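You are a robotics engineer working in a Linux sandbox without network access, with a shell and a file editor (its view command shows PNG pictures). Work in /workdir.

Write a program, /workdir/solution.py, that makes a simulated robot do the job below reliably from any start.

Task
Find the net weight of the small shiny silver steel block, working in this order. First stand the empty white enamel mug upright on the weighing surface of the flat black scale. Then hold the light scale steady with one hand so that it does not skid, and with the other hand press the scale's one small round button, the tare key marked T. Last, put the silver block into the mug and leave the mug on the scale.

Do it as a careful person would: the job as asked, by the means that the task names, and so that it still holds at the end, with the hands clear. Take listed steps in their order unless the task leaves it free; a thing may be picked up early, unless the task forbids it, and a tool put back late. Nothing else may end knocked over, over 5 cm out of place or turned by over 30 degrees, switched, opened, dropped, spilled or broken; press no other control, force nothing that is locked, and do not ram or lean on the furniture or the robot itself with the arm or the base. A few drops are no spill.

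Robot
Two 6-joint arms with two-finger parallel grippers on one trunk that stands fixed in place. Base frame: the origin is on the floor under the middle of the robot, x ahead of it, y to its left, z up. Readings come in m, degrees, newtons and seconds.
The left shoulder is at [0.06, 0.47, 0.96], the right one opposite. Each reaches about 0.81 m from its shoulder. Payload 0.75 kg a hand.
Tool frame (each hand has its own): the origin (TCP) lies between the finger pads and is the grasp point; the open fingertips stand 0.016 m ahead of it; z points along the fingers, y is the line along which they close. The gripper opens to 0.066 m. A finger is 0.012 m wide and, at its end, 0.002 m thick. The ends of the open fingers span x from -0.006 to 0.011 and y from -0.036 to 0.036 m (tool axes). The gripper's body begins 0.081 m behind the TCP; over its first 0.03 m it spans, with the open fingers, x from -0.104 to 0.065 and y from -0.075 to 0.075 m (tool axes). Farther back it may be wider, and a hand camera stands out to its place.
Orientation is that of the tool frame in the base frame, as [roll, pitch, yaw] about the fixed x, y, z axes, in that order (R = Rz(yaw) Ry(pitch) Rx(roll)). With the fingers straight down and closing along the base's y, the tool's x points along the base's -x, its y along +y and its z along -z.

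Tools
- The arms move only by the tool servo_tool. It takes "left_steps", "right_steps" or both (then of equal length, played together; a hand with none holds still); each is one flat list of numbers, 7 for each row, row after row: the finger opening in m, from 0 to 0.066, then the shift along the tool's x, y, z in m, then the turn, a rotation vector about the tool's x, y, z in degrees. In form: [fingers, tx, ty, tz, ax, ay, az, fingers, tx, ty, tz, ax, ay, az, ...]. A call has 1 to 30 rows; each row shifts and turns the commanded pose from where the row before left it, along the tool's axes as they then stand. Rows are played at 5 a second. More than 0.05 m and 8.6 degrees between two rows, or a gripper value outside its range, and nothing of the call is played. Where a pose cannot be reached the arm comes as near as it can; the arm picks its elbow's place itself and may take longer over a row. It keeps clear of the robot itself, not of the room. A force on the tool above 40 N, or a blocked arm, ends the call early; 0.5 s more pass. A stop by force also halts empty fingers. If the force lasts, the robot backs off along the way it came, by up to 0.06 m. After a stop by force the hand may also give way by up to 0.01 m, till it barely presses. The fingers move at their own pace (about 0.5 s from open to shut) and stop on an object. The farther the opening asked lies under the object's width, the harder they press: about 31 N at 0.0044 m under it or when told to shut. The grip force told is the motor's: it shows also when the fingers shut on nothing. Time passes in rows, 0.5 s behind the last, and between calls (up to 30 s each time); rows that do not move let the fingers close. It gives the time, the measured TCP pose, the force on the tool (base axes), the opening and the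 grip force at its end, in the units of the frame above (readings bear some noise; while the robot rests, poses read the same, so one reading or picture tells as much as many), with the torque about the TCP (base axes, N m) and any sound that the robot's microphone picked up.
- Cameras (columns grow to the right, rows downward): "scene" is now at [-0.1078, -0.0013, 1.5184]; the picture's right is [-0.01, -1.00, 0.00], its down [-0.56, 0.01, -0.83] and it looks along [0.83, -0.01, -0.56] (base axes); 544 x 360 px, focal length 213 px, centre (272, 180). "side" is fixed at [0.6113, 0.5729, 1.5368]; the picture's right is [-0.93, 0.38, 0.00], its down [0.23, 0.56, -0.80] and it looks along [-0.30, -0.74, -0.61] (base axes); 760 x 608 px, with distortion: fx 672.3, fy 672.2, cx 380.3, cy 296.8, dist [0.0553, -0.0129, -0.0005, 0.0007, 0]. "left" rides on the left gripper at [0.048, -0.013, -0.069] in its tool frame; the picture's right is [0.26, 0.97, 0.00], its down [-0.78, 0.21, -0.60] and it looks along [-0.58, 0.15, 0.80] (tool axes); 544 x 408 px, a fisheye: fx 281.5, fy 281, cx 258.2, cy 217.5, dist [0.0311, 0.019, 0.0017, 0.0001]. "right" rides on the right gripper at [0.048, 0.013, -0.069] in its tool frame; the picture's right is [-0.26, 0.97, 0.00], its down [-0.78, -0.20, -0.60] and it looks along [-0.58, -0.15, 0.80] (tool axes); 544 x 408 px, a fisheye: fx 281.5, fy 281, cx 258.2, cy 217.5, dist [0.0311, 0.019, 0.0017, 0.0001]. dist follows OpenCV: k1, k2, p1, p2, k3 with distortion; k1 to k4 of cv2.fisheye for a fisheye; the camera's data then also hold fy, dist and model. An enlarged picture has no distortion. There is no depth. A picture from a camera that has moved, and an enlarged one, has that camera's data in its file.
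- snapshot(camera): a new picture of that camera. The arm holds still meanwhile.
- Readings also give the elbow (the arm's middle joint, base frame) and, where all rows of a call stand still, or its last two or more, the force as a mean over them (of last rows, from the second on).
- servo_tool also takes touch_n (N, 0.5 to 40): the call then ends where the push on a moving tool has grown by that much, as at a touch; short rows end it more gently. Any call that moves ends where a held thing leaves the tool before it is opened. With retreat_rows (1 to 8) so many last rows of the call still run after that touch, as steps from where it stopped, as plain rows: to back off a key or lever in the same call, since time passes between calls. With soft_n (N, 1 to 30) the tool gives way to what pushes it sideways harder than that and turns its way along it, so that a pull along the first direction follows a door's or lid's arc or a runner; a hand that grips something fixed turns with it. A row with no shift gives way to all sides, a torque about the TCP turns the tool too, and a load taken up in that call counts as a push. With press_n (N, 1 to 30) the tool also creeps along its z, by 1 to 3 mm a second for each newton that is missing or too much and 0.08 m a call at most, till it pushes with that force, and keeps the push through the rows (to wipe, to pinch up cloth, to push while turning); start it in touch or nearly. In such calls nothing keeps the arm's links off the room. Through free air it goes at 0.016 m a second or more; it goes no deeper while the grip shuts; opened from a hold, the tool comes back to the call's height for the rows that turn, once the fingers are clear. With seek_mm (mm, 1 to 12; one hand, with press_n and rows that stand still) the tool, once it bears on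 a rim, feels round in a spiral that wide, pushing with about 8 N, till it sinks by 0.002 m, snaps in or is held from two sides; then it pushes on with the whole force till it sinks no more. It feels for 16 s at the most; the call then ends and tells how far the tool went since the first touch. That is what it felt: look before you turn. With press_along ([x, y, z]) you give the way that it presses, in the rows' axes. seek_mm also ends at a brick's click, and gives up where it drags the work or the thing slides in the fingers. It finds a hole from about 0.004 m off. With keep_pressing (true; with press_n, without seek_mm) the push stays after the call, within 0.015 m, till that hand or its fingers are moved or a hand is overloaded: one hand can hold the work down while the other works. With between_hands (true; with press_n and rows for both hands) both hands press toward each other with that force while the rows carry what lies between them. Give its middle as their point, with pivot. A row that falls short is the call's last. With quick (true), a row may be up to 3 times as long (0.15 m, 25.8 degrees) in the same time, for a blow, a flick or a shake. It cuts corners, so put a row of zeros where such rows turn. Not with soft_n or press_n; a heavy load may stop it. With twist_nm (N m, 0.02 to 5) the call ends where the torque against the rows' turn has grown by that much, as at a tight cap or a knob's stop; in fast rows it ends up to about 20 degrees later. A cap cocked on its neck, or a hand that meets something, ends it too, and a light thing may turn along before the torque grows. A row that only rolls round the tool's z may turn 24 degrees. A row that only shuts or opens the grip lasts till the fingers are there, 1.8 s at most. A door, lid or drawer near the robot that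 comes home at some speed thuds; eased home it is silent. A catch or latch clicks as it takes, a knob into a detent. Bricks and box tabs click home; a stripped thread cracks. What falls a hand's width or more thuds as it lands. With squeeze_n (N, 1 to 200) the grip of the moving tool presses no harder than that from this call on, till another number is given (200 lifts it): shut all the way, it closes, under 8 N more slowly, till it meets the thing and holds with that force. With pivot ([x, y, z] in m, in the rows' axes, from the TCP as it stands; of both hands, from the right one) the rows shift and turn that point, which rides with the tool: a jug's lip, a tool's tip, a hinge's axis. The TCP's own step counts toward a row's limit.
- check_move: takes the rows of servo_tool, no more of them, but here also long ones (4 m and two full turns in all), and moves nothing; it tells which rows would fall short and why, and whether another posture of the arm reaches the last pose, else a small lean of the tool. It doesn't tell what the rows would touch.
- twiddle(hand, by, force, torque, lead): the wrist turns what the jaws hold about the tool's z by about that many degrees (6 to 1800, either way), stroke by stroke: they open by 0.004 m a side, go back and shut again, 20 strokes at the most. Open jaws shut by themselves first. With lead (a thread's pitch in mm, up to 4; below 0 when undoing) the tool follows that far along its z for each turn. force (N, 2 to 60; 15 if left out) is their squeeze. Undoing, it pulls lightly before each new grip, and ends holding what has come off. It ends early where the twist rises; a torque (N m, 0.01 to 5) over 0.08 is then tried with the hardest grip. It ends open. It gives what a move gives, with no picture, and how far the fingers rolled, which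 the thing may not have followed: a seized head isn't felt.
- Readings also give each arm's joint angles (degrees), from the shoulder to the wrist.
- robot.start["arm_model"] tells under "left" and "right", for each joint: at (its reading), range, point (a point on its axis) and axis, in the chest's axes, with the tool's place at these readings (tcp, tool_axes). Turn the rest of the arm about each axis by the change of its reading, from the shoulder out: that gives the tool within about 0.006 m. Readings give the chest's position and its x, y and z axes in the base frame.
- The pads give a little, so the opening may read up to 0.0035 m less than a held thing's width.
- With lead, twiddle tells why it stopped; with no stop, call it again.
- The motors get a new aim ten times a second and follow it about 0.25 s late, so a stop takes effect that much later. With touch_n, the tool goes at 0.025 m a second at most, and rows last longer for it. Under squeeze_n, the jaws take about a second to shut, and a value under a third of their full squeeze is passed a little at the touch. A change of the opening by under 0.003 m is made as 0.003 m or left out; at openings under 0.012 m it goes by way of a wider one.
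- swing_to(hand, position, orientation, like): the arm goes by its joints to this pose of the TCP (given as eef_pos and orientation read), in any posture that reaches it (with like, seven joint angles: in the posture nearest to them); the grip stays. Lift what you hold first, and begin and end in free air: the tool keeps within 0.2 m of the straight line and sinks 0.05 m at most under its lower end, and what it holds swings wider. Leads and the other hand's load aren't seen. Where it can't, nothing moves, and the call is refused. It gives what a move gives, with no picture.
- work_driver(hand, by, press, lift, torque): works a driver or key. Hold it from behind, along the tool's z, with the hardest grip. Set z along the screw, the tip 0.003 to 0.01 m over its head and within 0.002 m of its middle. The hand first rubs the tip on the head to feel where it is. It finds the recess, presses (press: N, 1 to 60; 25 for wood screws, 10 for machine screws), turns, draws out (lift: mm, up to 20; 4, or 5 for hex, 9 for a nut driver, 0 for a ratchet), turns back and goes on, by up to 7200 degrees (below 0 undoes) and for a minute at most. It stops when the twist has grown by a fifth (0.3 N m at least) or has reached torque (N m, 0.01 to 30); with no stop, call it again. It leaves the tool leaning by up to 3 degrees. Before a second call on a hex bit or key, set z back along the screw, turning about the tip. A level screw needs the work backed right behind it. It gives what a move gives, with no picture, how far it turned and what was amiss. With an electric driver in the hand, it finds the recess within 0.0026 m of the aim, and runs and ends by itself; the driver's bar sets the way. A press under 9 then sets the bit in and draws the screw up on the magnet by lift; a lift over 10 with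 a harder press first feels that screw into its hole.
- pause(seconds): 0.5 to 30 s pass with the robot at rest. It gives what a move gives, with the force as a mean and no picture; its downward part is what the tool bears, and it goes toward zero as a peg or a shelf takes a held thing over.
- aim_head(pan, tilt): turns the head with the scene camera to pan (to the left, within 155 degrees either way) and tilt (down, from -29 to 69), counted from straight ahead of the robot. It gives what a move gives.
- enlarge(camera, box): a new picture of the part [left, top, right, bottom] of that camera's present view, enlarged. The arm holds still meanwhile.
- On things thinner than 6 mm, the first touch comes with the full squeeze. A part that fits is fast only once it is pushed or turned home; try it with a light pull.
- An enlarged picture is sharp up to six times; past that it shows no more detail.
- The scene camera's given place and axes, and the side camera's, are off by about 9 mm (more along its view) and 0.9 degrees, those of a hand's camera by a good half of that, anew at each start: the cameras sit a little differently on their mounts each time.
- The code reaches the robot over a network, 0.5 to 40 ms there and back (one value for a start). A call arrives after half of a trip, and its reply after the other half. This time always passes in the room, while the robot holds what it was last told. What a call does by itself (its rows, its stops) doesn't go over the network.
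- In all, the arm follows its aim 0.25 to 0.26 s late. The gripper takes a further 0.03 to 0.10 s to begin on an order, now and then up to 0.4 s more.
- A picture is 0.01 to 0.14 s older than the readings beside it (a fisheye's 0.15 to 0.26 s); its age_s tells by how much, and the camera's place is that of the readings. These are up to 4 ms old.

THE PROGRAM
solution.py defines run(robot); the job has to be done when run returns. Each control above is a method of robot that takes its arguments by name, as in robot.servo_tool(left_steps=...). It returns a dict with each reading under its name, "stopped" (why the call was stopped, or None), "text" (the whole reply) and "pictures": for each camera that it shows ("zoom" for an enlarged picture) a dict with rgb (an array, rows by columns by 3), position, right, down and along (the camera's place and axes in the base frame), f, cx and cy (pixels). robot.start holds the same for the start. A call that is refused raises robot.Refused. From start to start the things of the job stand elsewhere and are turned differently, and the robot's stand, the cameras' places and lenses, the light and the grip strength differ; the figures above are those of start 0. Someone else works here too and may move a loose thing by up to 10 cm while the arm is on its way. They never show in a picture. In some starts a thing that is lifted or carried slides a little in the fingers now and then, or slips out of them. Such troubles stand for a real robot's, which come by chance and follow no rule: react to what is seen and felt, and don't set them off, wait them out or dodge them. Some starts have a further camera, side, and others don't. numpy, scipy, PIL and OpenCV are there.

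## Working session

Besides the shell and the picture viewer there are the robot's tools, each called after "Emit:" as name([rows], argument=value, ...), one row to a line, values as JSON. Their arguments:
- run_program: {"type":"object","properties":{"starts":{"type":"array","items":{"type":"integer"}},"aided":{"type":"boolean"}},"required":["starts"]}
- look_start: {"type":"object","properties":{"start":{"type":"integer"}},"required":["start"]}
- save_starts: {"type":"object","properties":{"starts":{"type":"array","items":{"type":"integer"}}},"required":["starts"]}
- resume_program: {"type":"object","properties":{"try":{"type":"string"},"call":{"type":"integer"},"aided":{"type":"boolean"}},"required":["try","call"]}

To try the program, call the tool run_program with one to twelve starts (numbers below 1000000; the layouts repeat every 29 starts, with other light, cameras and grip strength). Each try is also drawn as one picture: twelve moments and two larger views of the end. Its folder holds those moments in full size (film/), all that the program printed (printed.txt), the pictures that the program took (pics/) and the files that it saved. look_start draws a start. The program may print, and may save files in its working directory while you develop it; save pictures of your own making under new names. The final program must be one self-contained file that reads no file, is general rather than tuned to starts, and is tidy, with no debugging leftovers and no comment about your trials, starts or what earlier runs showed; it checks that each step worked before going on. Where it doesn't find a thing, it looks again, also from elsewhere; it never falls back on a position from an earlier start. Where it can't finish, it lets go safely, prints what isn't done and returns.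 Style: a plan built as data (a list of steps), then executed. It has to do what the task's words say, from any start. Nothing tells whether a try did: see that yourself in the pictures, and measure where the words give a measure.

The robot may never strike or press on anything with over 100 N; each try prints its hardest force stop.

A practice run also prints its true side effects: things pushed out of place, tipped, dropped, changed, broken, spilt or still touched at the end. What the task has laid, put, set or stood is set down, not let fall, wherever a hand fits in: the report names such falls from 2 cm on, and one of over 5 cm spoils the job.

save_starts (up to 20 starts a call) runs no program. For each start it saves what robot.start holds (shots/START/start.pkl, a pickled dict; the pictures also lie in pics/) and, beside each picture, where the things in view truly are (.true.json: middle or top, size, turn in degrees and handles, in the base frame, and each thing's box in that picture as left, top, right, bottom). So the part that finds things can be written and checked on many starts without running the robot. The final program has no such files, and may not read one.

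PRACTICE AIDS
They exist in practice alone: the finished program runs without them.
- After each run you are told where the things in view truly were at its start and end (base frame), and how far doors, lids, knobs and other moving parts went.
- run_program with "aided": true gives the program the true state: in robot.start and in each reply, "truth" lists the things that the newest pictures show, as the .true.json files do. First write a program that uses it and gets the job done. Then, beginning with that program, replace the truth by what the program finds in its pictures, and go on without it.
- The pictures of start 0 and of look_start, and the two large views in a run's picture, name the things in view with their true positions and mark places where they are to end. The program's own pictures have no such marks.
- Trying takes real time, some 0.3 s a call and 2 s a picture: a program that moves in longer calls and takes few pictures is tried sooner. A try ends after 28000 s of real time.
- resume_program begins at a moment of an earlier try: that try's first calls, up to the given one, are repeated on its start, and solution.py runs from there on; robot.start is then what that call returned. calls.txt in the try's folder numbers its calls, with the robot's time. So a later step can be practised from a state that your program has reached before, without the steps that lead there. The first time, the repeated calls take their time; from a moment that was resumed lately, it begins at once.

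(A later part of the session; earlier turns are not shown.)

Emit:
run_program(starts=[1075,1060,1064,1069,1072,1081], aided=true)

```text
start 1075: the program ran to its end; ended at 212 s after 159 calls; force stops 0; side effects: none; picture: runs/054_start1075/film.png
truly, at the start (base frame, m): enamel mug middle [0.33, -0.127, 0.94], turned 172.0 degrees; parts scale pan top [0.535, 0.074, 0.918], turned 7.0 degrees; parts scale middle [0.537, 0.056, 0.909], turned 7.0 degrees; parts scale tare button middle [0.603, -0.022, 0.919], slid to -0.0 (shut 0.0, open 0.002); steel spacer block middle [0.306, -0.042, 0.907], turned 83.0 degrees; powder coated bracket middle [0.34, 0.45, 0.917], turned 100.0 degrees; gummed carburetor middle [0.42, 0.55, 0.926], turned 105.0 degrees; finishing rag middle [0.533, 0.264, 0.902], its own corners [[0.613, 0.228, 0.901], [0.609, 0.228, 0.903], [0.46, 0.231, 0.901], [0.457, 0.234, 0.901]], 55% lying open; dial gauge plunger middle [0.55, -0.39, 1.054], slid to -0.0 (shut 0.0, open 0.03); rusty coat hook middle [0.4, 0.8, 0.919], turned 110.0 degrees; ultrasonic cleaner switch middle [0.679, 0.35, 0.954], turned to -0.0 degrees (shut 0.0, open 50.0)
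truly, at the end (base frame, m): enamel mug middle [0.519, 0.076, 0.958], turned -155.0 degrees; parts scale pan top [0.535, 0.074, 0.918], turned 7.0 degrees; parts scale middle [0.537, 0.056, 0.909], turned 7.0 degrees; parts scale tare button middle [0.603, -0.022, 0.919], slid to -0.0 (shut 0.0, open 0.002); steel spacer block middle [0.553, 0.077, 0.942], turned -20.0 degrees; powder coated bracket middle [0.34, 0.45, 0.917], turned 100.0 degrees; tinned lug on a board middle [0.4, -0.47, 0.911], turned -90.0 degrees; gummed carburetor middle [0.42, 0.55, 0.926], turned 105.0 degrees; dial gauge plunger middle [0.55, -0.39, 1.054], slid to -0.0 (shut 0.0, open 0.03); wire splice with sleeve middle [0.4, -0.65, 0.907], turned 100.0 degrees; solder spool middle [0.5, -0.503, 0.914], turned -90.0 degrees; dial gauge stand middle [0.563, -0.39, 0.995], turned -90.0 degrees; finishing rag middle [0.533, 0.264, 0.902], its own corners [[0.613, 0.228, 0.901], [0.609, 0.228, 0.903], [0.46, 0.231, 0.901], [0.457, 0.234, 0.901]], 55% lying open; rusty coat hook middle [0.4, 0.8, 0.919], turned 110.0 degrees
truly, parts that move: parts scale tare button slides from 0 (shut) to 2 (open) mm: -0 at the start, -0 to 1 on the way, -0 at the end; dial gauge plunger slides from 0 (shut) to 30 (open) mm: -0 at the start, -0 to -0 on the way, -0 at the end; ultrasonic cleaner switch turns from 0 (shut) to 50 (open) degrees: -0 at the start, -0 to -0 on the way, -0 at the end; paint shaker switch turns from 0 (shut) to 50 (open) degrees: -0 at the start, -0 to -0 on the way, -0 at the end; paint shaker cradle turns from -40 (shut) to 40 (open) degrees: -40 at the start, -40 to -40 on the way, -40 at the end; tape drawer slides from 0 (shut) to 328 (open) mm: 0 at the start, 0 to 0 on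 the way, 0 at the end; screwdriver drawer slides from 0 (shut) to 328 (open) mm: -0 at the start, -0 to -0 on the way, -0 at the end; soldering station dial turns from 0 (shut) to 200 (open) degrees: 0 at the start, 0 to 0 on the way, 0 at the end
Done; the display shows a net weight of 140 g.

start 1060: the program ran to its end; ended at 311 s after 216 calls; force stops 0; side effects: none; picture: runs/054_start1060/film.png
truly, at the start (base frame, m): enamel mug middle [0.413, -0.131, 0.94], turned -88.0 degrees; parts scale pan top [0.554, 0.087, 0.918], turned -162.0 degrees; parts scale middle [0.548, 0.104, 0.909], turned -162.0 degrees; parts scale tare button middle [0.469, 0.169, 0.919], slid to -0.0 (shut 0.0, open 0.002); steel spacer block middle [0.368, 0.073, 0.907], turned -171.0 degrees; dial gauge plunger middle [0.6, -0.34, 1.054], slid to -0.0 (shut 0.0, open 0.03)
truly, at the end (base frame, m): enamel mug middle [0.566, 0.075, 0.958], turned -104.0 degrees; parts scale pan top [0.554, 0.089, 0.918], turned -162.0 degrees; parts scale middle [0.549, 0.106, 0.909], turned -162.0 degrees; parts scale tare button middle [0.47, 0.171, 0.919], slid to -0.0 (shut 0.0, open 0.002); steel spacer block middle [0.573, 0.071, 0.942], turned -81.0 degrees; powder coated bracket middle [0.39, 0.5, 0.917], turned 100.0 degrees; tinned lug on a board middle [0.45, -0.42, 0.911], turned -90.0 degrees; gummed carburetor middle [0.47, 0.6, 0.926], turned 105.0 degrees; wire splice with sleeve middle [0.45, -0.6, 0.907], turned 100.0 degrees; dial gauge plunger middle [0.6, -0.34, 1.054], slid to -0.0 (shut 0.0, open 0.03); solder spool middle [0.55, -0.453, 0.914], turned -90.0 degrees; dial gauge stand middle [0.613, -0.34, 0.995], turned -90.0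 degrees; finishing rag middle [0.583, 0.314, 0.902], its own corners [[0.663, 0.278, 0.901], [0.659, 0.278, 0.903], [0.51, 0.281, 0.901], [0.507, 0.284, 0.901]], 55% lying open
truly, parts that move: parts scale tare button slides from 0 (shut) to 2 (open) mm: -0 at the start, -0 to 1.4 on the way, -0 at the end; dial gauge plunger slides from 0 (shut) to 30 (open) mm: -0 at the start, -0 to -0 on the way, -0 at the end; paint shaker switch turns from 0 (shut) to 50 (open) degrees: -0 at the start, -0 to -0 on the way, -0 at the end; screwdriver drawer slides from 0 (shut) to 328 (open) mm: -0 at the start, -0 to -0 on the way, -0 at the end; tape drawer slides from 0 (shut) to 328 (open) mm: 0 at the start, 0 to 0 on the way, 0 at the end; paint shaker cradle turns from -40 (shut) to 40 (open) degrees: -40 at the start, -40 to -40 on the way, -40 at the end; soldering station dial turns from 0 (shut) to 200 (open) degrees: 0 at the start, 0 to 0 on the way, 0 at the end; ultrasonic cleaner switch turns from 0 (shut) to 50 (open) degrees: -0 at the start, -0 to -0 on the way, -0 at the end
Trying to stand the mug on the scale: the mug is not where it was
Trying to put the block into the mug: the left arm was stopped: stopped in row 4 (left hand): the held thing left the tool; the commanded pose is now the measured one
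Done; the display shows a net weight of 140 g.

start 1064: the program ran to its end; ended at 243 s after 173 calls; force stops 0; side effects: none; picture: runs/054_start1064/film.png
truly, at the start (base frame, m): enamel mug middle [0.348, -0.019, 0.94], turned -170.0 degrees; parts scale pan top [0.503, 0.217, 0.918], turned 11.0 degrees; parts scale middle [0.506, 0.199, 0.909], turned 11.0 degrees; hydraulic shop press middle [-2.18, -0.47, 0.765], turned 90.0 degrees; parts scale tare button middle [0.577, 0.125, 0.919], slid to -0.0 (shut 0.0, open 0.002); steel spacer block middle [0.344, 0.098, 0.907], turned 107.0 degrees; wire splice with sleeve middle [0.4, -0.55, 0.907], turned 100.0 degrees; tinned lug on a board middle [0.4, -0.37, 0.911], turned -90.0 degrees; dial gauge plunger middle [0.55, -0.29, 1.054], slid to -0.0 (shut 0.0, open 0.03); solder spool middle [0.5, -0.403, 0.914], turned -90.0 degrees; dial gauge stand middle [0.563, -0.29, 0.995], turned -90.0 degrees; finishing rag middle [0.533, 0.364, 0.902], its own corners [[0.613, 0.328, 0.901], [0.609, 0.328, 0.903], [0.46, 0.331, 0.901], [0.457, 0.334, 0.901]], 55% lying open; paint shaker switch middle [0.654, 0.11, 0.929], turned to -0.0 degrees (shut 0.0, open 50.0); tapper crank middle [0.46, -0.869, 1.151], turned to 0.0 degrees (shut 0.0, open 4320.0); powder coated bracket middle [0.34, 0.55, 0.917], turned 100.0 degrees
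truly, at the end (base frame, m): enamel mug middle [0.476, 0.236, 0.958], turned 162.0 degrees; parts scale pan top [0.503, 0.217, 0.918], turned 11.0 degrees; parts scale middle [0.506, 0.199, 0.909], turned 11.0 degrees; hydraulic shop press middle [-2.18, -0.47, 0.765], turned 90.0 degrees; parts scale tare button middle [0.577, 0.125, 0.919], slid to -0.0 (shut 0.0, open 0.002); steel spacer block middle [0.498, 0.228, 0.929], turned 149.0 degrees; powder coated bracket middle [0.34, 0.55, 0.917], turned 100.0 degrees; wire splice with sleeve middle [0.4, -0.55, 0.907], turned 100.0 degrees; tinned lug on a board middle [0.4, -0.37, 0.911], turned -90.0 degrees; gummed carburetor middle [0.42, 0.65, 0.926], turned 105.0 degrees; solder spool middle [0.5, -0.403, 0.914], turned -90.0 degrees; dial gauge plunger middle [0.55, -0.29, 1.054], slid to -0.0 (shut 0.0, open 0.03); finishing rag middle [0.533, 0.364, 0.902], its own corners [[0.613, 0.328, 0.901], [0.609, 0.328, 0.903], [0.46, 0.331, 0.901], [0.457, 0.334, 0.901]], 55% lying open; tapper spindle middle [0.46, -0.81, 1.06], slid to 0.0 (shut 0.0, open 0.012); dial gauge stand middle [0.563, -0.29, 0.995], turned -90.0 degrees
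truly, parts that move: parts scale tare button slides from 0 (shut) to 2 (open) mm: -0 at the start, -0 to 0.8 on the way, -0 at the end; dial gauge plunger slides from 0 (shut) to 30 (open) mm: -0 at the start, -0 to -0 on the way, -0 at the end; paint shaker switch turns from 0 (shut) to 50 (open) degrees: -0 at the start, -0 to -0 on the way, -0 at the end; tapper crank turns from 0 (shut) to 4320 (open) degrees: 0 at the start, 0 to 0 on the way, 0 at the end; paint shaker cradle turns from -40 (shut) to 40 (open) degrees: -40 at the start, -40 to -40 on the way, -40 at the end; tape drawer slides from 0 (shut) to 328 (open) mm: 0 at the start, 0 to 0 on the way, 0 at the end; ultrasonic cleaner switch turns from 0 (shut) to 50 (open) degrees: -0 at the start, -0 to -0 on the way, -0 at the end; screwdriver drawer slides from 0 (shut) to 328 (open) mm: -0 at the start, -0 to -0 on the way, -0 at the end
Done; the display shows a net weight of 140 g.

start 1069: the program ran to its end; ended at 261 s after 186 calls; force stops 0; side effects: none; picture: runs/054_start1069/film.png
truly, at the start (base frame, m): enamel mug middle [0.463, -0.072, 0.94], turned -11.0 degrees; parts scale pan top [0.607, 0.127, 0.918], turned 180.0 degrees; parts scale middle [0.607, 0.145, 0.909], turned 180.0 degrees; parts scale tare button middle [0.552, 0.231, 0.919], slid to -0.0 (shut 0.0, open 0.002); steel spacer block middle [0.418, 0.086, 0.907], turned 156.0 degrees; tinned lug on a board middle [0.45, -0.42, 0.911], turned -90.0 degrees; wire splice with sleeve middle [0.45, -0.6, 0.907], turned 100.0 degrees; dial gauge plunger middle [0.6, -0.34, 1.054], slid to -0.0 (shut 0.0, open 0.03); solder spool middle [0.55, -0.453, 0.914], turned -90.0 degrees; finishing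 rag middle [0.583, 0.314, 0.902], its own corners [[0.663, 0.278, 0.901], [0.659, 0.278, 0.903], [0.51, 0.281, 0.901], [0.507, 0.284, 0.901]], 55% lying open; dial gauge stand middle [0.613, -0.34, 0.995], turned -90.0 degrees; powder coated bracket middle [0.39, 0.5, 0.917], turned 100.0 degrees
truly, at the end (base frame, m): enamel mug middle [0.622, 0.119, 0.958], turned 21.0 degrees; parts scale pan top [0.61, 0.131, 0.918], turned 179.0 degrees; parts scale middle [0.61, 0.149, 0.909], turned 179.0 degrees; parts scale tare button middle [0.556, 0.236, 0.919], slid to -0.0 (shut 0.0, open 0.002); steel spacer block middle [0.606, 0.111, 0.929], turned 126.0 degrees; powder coated bracket middle [0.39, 0.5, 0.917], turned 100.0 degrees; tinned lug on a board middle [0.45, -0.42, 0.911], turned -90.0 degrees; gummed carburetor middle [0.47, 0.6, 0.926], turned 105.0 degrees; wire splice with sleeve middle [0.45, -0.6, 0.907], turned 100.0 degrees; dial gauge plunger middle [0.6, -0.34, 1.054], slid to -0.0 (shut 0.0, open 0.03); solder spool middle [0.55, -0.453, 0.914], turned -90.0 degrees; finishing rag middle [0.583, 0.314, 0.902], its own corners [[0.663, 0.278, 0.901], [0.659, 0.278, 0.903], [0.51, 0.281, 0.901], [0.507, 0.284, 0.901]], 55% lying open; dial gauge stand middle [0.613, -0.34, 0.995], turned -90.0 degrees
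truly, parts that move: parts scale tare button slides from 0 (shut) to 2 (open) mm: -0 at the start, -0 to 2 on the way, -0 at the end; dial gauge plunger slides from 0 (shut) to 30 (open) mm: -0 at the start, -0 to -0 on the way, -0 at the end; paint shaker switch turns from 0 (shut) to 50 (open) degrees: -0 at the start, -0 to -0 on the way, -0 at the end; screwdriver drawer slides from 0 (shut) to 328 (open) mm: -0 at the start, -0 to -0 on the way, -0 at the end; soldering station dial turns from 0 (shut) to 200 (open) degrees: 0 at the start, 0 to 0 on the way, 0 at the end; paint shaker cradle turns from -40 (shut) to 40 (open) degrees: -40 at the start, -40 to -40 on the way, -40 at the end; ultrasonic cleaner switch turns from 0 (shut) to 50 (open) degrees: -0 at the start, -0 to -0 on the way, -0 at the end; tape drawer slides from 0 (shut) to 328 (open) mm: 0 at the start, 0 to 0 on the way, 0 at the end
Trying to stand the mug on the scale: the mug is not where it was
Done; the display shows a net weight of 140 g.

start 1072: the program ran to its end; ended at 310 s after 225 calls; force stops 0; side effects: none; picture: runs/054_start1072/film.png
truly, at the start (base frame, m): enamel mug middle [0.359, -0.006, 0.94], turned -103.0 degrees; parts scale pan top [0.538, 0.29, 0.918], turned 2.0 degrees; parts scale middle [0.539, 0.272, 0.909], turned 2.0 degrees; hydraulic shop press middle [-2.18, -0.37, 0.765], turned 90.0 degrees; parts scale tare button middle [0.598, 0.188, 0.919], slid to -0.0 (shut 0.0, open 0.002); steel spacer block middle [0.333, 0.326, 0.907], turned 22.0 degrees; wire splice with sleeve middle [0.4, -0.45, 0.907], turned 100.0 degrees; tinned lug on a board middle [0.4, -0.27, 0.911], turned -90.0 degrees; tapper crank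 middle [0.46, -0.769, 1.151], turned to 0.0 degrees (shut 0.0, open 4320.0); solder spool middle [0.5, -0.303, 0.914], turned -90.0 degrees; dial gauge plunger middle [0.55, -0.19, 1.054], slid to -0.0 (shut 0.0, open 0.03); finishing rag middle [0.533, 0.464, 0.902], its own corners [[0.613, 0.428, 0.901], [0.609, 0.428, 0.903], [0.46, 0.431, 0.901], [0.457, 0.434, 0.901]], 55% lying open; paint shaker switch middle [0.654, 0.21, 0.929], turned to -0.0 degrees (shut 0.0, open 50.0); marker drawer middle [0.476, -0.548, 0.765], slid to 0.0 (shut 0.0, open 0.328); powder coated bracket middle [0.34, 0.65, 0.917], turned 100.0 degrees; dial gauge stand middle [0.563, -0.19, 0.995], turned -90.0 degrees
truly, at the end (base frame, m): enamel mug middle [0.523, 0.273, 0.958], turned -120.0 degrees; parts scale pan top [0.54, 0.261, 0.918], turned 2.0 degrees; parts scale middle [0.541, 0.243, 0.909], turned 2.0 degrees; hydraulic shop press middle [-2.18, -0.37, 0.765], turned 90.0 degrees; parts scale tare button middle [0.598, 0.158, 0.919], slid to -0.0 (shut 0.0, open 0.002); steel spacer block middle [0.534, 0.286, 0.929], turned -32.0 degrees; wire splice with sleeve middle [0.4, -0.45, 0.907], turned 100.0 degrees; powder coated bracket middle [0.34, 0.65, 0.917], turned 100.0 degrees; tapper spindle middle [0.46, -0.71, 1.06], slid to 0.0 (shut 0.0, open 0.012); tinned lug on a board middle [0.4, -0.27, 0.911], turned -90.0 degrees; tapper crank middle [0.46, -0.769, 1.151], turned to 0.0 degrees (shut 0.0, open 4320.0); finishing rag middle [0.533, 0.464, 0.902], its own corners [[0.613, 0.428, 0.901], [0.609, 0.428, 0.903], [0.46, 0.431, 0.901], [0.457, 0.434, 0.901]], 55% lying open; gummed carburetor middle [0.42, 0.75, 0.926], turned 105.0 degrees; solder spool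 middle [0.5, -0.303, 0.914], turned -90.0 degrees; dial gauge plunger middle [0.55, -0.19, 1.054], slid to -0.0 (shut 0.0, open 0.03)
truly, parts that move: parts scale tare button slides from 0 (shut) to 2 (open) mm: -0 at the start, -0 to 1.6 on the way, -0 at the end; tapper crank turns from 0 (shut) to 4320 (open) degrees: 0 at the start, 0 to 0 on the way, 0 at the end; dial gauge plunger slides from 0 (shut) to 30 (open) mm: -0 at the start, -0 to -0 on the way, -0 at the end; paint shaker switch turns from 0 (shut) to 50 (open) degrees: -0 at the start, -0 to -0 on the way, -0 at the end; marker drawer slides from 0 (shut) to 328 (open) mm: 0 at the start, 0 to 0 on the way, 0 at the end; tapper spindle slides from 0 (shut) to 12 (open) mm: 0 at the start, 0 to 0 on the way, 0 at the end; paint shaker cradle turns from -40 (shut) to 40 (open) degrees: -40 at the start, -40 to -40 on the way, -40 at the end; ultrasonic cleaner switch turns from 0 (shut) to 50 (open) degrees: -0 at the start, -0 to -0 on the way, -0 at the end
Done; the display shows a net weight of 140 g.

start 1081: the program ran to its end; ended at 353 s after 263 calls; force stops 0; side effects: none; picture: runs/054_start1081/film.png
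truly, at the start (base frame, m): enamel mug middle [0.405, -0.138, 0.94], turned -168.0 degrees; parts scale pan top [0.495, 0.119, 0.918], turned 116.0 degrees; parts scale middle [0.511, 0.127, 0.909], turned 116.0 degrees; parts scale tare button middle [0.564, 0.215, 0.919], slid to -0.0 (shut 0.0, open 0.002); steel spacer block middle [0.297, 0.106, 0.907], turned 81.0 degrees; finishing rag middle [0.533, 0.314, 0.902], its own corners [[0.613, 0.279, 0.901], [0.609, 0.279, 0.903], [0.46, 0.281, 0.901], [0.457, 0.284, 0.901]], 55% lying open; dial gauge plunger middle [0.55, -0.34, 1.054], slid to -0.0 (shut 0.0, open 0.03); powder coated bracket middle [0.34, 0.5, 0.917], turned 100.0 degrees; tinned lug on a board middle [0.4, -0.42, 0.911], turned -90.0 degrees; paint shaker switch middle [0.654, 0.06, 0.929], turned to -0.0 degrees (shut 0.0, open 50.0); tape drawer middle [0.476, 0.253, 0.765], slid to 0.0 (shut 0.0, open 0.328); dial gauge stand middle [0.563, -0.34, 0.995], turned -90.0 degrees; soldering iron lead middle [0.624, -0.194, 0.906]
truly, at the end (base frame, m): enamel mug middle [0.488, 0.119, 0.958], turned -166.0 degrees; parts scale pan top [0.499, 0.125, 0.918], turned 117.0 degrees; parts scale middle [0.515, 0.133, 0.909], turned 117.0 degrees; parts scale tare button middle [0.567, 0.221, 0.919], slid to -0.0 (shut 0.0, open 0.002); steel spacer block middle [0.516, 0.112, 0.943], turned -39.0 degrees; powder coated bracket middle [0.34, 0.5, 0.917], turned 100.0 degrees; tinned lug on a board middle [0.4, -0.42, 0.911], turned -90.0 degrees; gummed carburetor middle [0.42, 0.6, 0.926], turned 105.0 degrees; wire splice with sleeve middle [0.4, -0.6, 0.907], turned 100.0 degrees; dial gauge plunger middle [0.55, -0.34, 1.054], slid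 to -0.0 (shut 0.0, open 0.03); solder spool middle [0.5, -0.452, 0.914], turned -90.0 degrees; dial gauge stand middle [0.563, -0.34, 0.995], turned -90.0 degrees; finishing rag middle [0.533, 0.314, 0.902], its own corners [[0.613, 0.279, 0.901], [0.609, 0.279, 0.903], [0.46, 0.281, 0.901], [0.457, 0.284, 0.901]], 55% lying open
truly, parts that move: parts scale tare button slides from 0 (shut) to 2 (open) mm: -0 at the start, -0 to 1.6 on the way, -0 at the end; dial gauge plunger slides from 0 (shut) to 30 (open) mm: -0 at the start, -0 to -0 on the way, -0 at the end; paint shaker switch turns from 0 (shut) to 50 (open) degrees: -0 at the start, -0 to -0 on the way, -0 at the end; tape drawer slides from 0 (shut) to 328 (open) mm: 0 at the start, 0 to 0 on the way, 0 at the end; paint shaker cradle turns from -40 (shut) to 40 (open) degrees: -40 at the start, -40 to -40 on the way, -40 at the end; screwdriver drawer slides from 0 (shut) to 328 (open) mm: -0 at the start, -0 to -0 on the way, -0 at the end; soldering station dial turns from 0 (shut) to 200 (open) degrees: 0 at the start, 0 to 0 on the way, 0 at the end; ultrasonic cleaner switch turns from 0 (shut) to 50 (open) degrees: -0 at the start, -0 to -0 on the way, -0 at the end
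Done; the display shows a net weight of 140 g.
```

```bash
cd /workdir && for r in runs/054_*; do echo $r; grep -E 'READ (bias|press|weigh)|click' $r/notes.txt | sed -E 's/ +/ /g' | cut -c1-150; done
```

```text
runs/054_start1060
180 169.2 READ bias 80.0
191 184.1 !! servo_tool None : click
191 184.1 READ press l True miss [-0.7 -0.3 -4. ] bear -0.9 F [4.0, -2.8, 9.4] scale [548. 105. 918.]
209 201.0 READ weigh 0 scale [549. 106. 918.]
254 253.0 READ weigh 0 scale [549. 106. 918.]
304 309.7 READ weigh 140 scale [549. 106. 918.]
runs/054_start1064
102 104.1 READ press r False miss [ 2.7 3.5 -2.6] bear 9.2 F [-1.7, -3.2, 10.1] scale [506. 199. 918.]
121 112.5 READ bias 184.0
135 128.8 !! servo_tool None : click
135 128.8 READ press l True miss [ 1.9 -1.5 -1.1] bear 10.4 F [0.0, 0.9, 13.8] scale [506. 199. 918.]
167 164.7 READ weigh 0 scale [506. 199. 918.]
233 236.4 READ weigh 140 scale [506. 199. 918.]
runs/054_start1069
128 114.8 READ bias 296.0
146 142.0 READ press l False miss [ 1.3 -2.8 -3.7] bear 21.4 F [1.8, -0.1, 26.5] scale [608. 146. 918.]
166 165.6 READ press l False miss [ 2.8 -1. -3.7] bear 20.7 F [1.4, 1.5, 22.9] scale [609. 148. 919.]
176 177.4 !! servo_tool None : click
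176 177.4 READ press l True miss [-2.2 0.6 -2.9] bear 2.4 F [4.0, -2.6, 10.5] scale [610. 149. 919.]
194 194.2 READ weigh 0 scale [610. 149. 918.]
252 259.1 READ weigh 140 scale [610. 149. 918.]
runs/054_start1072
135 137.5 READ press r False miss [3.6 5.6 2. ] bear 10.3 F [-10.6, -17.5, 9.8] scale [541. 243. 918.]
152 145.7 READ bias 264.0
170 165.8 READ press l False miss [ 4.6 -3.3 -0.3] bear 20.2 F [7.5, -3.8, 22.9] scale [541. 243. 918.]
188 185.8 READ press l False miss [ 5.3 -0.7 -0.2] bear 22.1 F [7.9, -5.8, 22.8] scale [541. 243. 918.]
195 193.3 !! servo_tool None : click
195 193.3 READ press l True miss [-1.1 -0.4 0.9] bear -0.6 F [3.4, -2.7, 8.3] scale [541. 243. 918.]
227 229.5 READ weigh 0 scale [541. 243. 918.]
293 304.6 READ weigh 140 scale [541. 243. 918.]
runs/054_start1075
104 90.2 READ bias 200.0
126 118.6 READ press r False miss [ 4.1 7.4 -4.6] bear 20.1 F [2.2, 4.1, 14.8] scale [537. 56. 918.]
137 131.8 !! servo_tool None : click
137 131.8 READ press r True miss [ 1.7 -0.1 -2.7] bear -0.2 F [2.9, 2.1, 7.5] scale [537. 56. 918.]
155 148.8 READ weigh 0 scale [537. 56. 918.]
214 209.9 READ weigh 140 scale [537. 56. 918.]
runs/054_start1081
154 150.3 READ bias 280.0
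172 174.0 READ press l False miss [ 2.4 -1.8 -3.2] bear 21.1 F [1.6, 1.1, 26.1] scale [512. 128. 918.]
193 198.3 READ press l False miss [ 0.8 -0.8 -3.1] bear 23.0 F [3.1, -2.2, 26.0] scale [513. 129. 918.]
212 220.8 READ press l False miss [ 0.2 0.2 -3.2] bear 21.5 F [0.0, 1.0, 24.8] scale [515. 133. 918.]
231 242.2 READ press l False miss [-0.2 2.1 -3.4] bear 21.7 F [0.9, -0.7, 26.4] scale [515. 133. 918.]
239 251.8 !! servo_tool None : click
239 251.8 READ press l True miss [-2.9 2. -2.3] bear -5.7 F [5.3, -2.5, 6.7] scale [515. 133. 918.]
262 276.3 READ weigh 0 scale [515. 133. 918.]
326 346.6 READ weigh 140 scale [515. 133. 918.]
```

```bash
cd /workdir && ./mk final && cmp lib.py solution.py && awk 'length>120' solution.py | wc -l && cp lib.py old/lib_055.py && cp -r src old/src_055 && diff old/lib_053.py solution.py
```

```text
1671 lib.py
0
131a132,133
> WOOD_WARMTH = 0.5  # the scale's outline is sought up to this warmth only, so that red things make no edge on wood
> 
162c164
<              [Edge("warm", 1, 0.03, *rounded_box(0.168, 0.218, 0.02, 0.004, (0, 0, -0.0015))),
---
>              [Edge("wood", 1, 0.03, *rounded_box(0.168, 0.218, 0.02, 0.004, (0, 0, -0.0015))),
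184c186,187
<                      "blue": np.log(2 * blue / (red + green)), "clear": np.ones_like(red)}
---
>                      "wood": np.minimum(warm, WOOD_WARMTH), "blue": np.log(2 * blue / (red + green)),
>                      "clear": np.ones_like(red)}
1134a1138
> AROUND_KEY = [0 * UP, *0.01 * ray(np.array([0, 120, 240, 60, 180, 300]) * DEG)]  # tried in turn until it clicks
1550,1557c1554
<         if presser.approach(key.shifted(0.01 * UP), stages=(0.018, 0.005, 0)) > 0.005:
<             raise Setback("the hand met something on its way to the key")
<         if plan.pinched:
<             holder.grip(0, LIGHT_SQUEEZE)
<         self.check_hold(plan)
<         clicked = presser.press(key, 0.02, until_click=True)
<         presser.nudge(key.shifted(0.015 * UP))
<         self.check_hold(plan)
---
>         clicked = any(self.press_key(plan, key.shifted(aside)) for aside in AROUND_KEY)
1579a1577,1589
> 
>     def press_key(self, plan, key):
>         """Presses once where the key is taken to be, with the scale held; tells whether it clicked."""
>         presser = plan.presser
>         if presser.approach(key.shifted(0.01 * UP), stages=(0.018, 0.005, 0)) > 0.005:
>             raise Setback("the hand met something on its way to the key")
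>         if plan.pinched:
>             plan.holder.grip(0, LIGHT_SQUEEZE)
>         self.check_hold(plan)
>         clicked = presser.press(key, 0.02, until_click=True)
>         presser.nudge(key.shifted(0.015 * UP))
>         self.check_hold(plan)
>         return clicked
```

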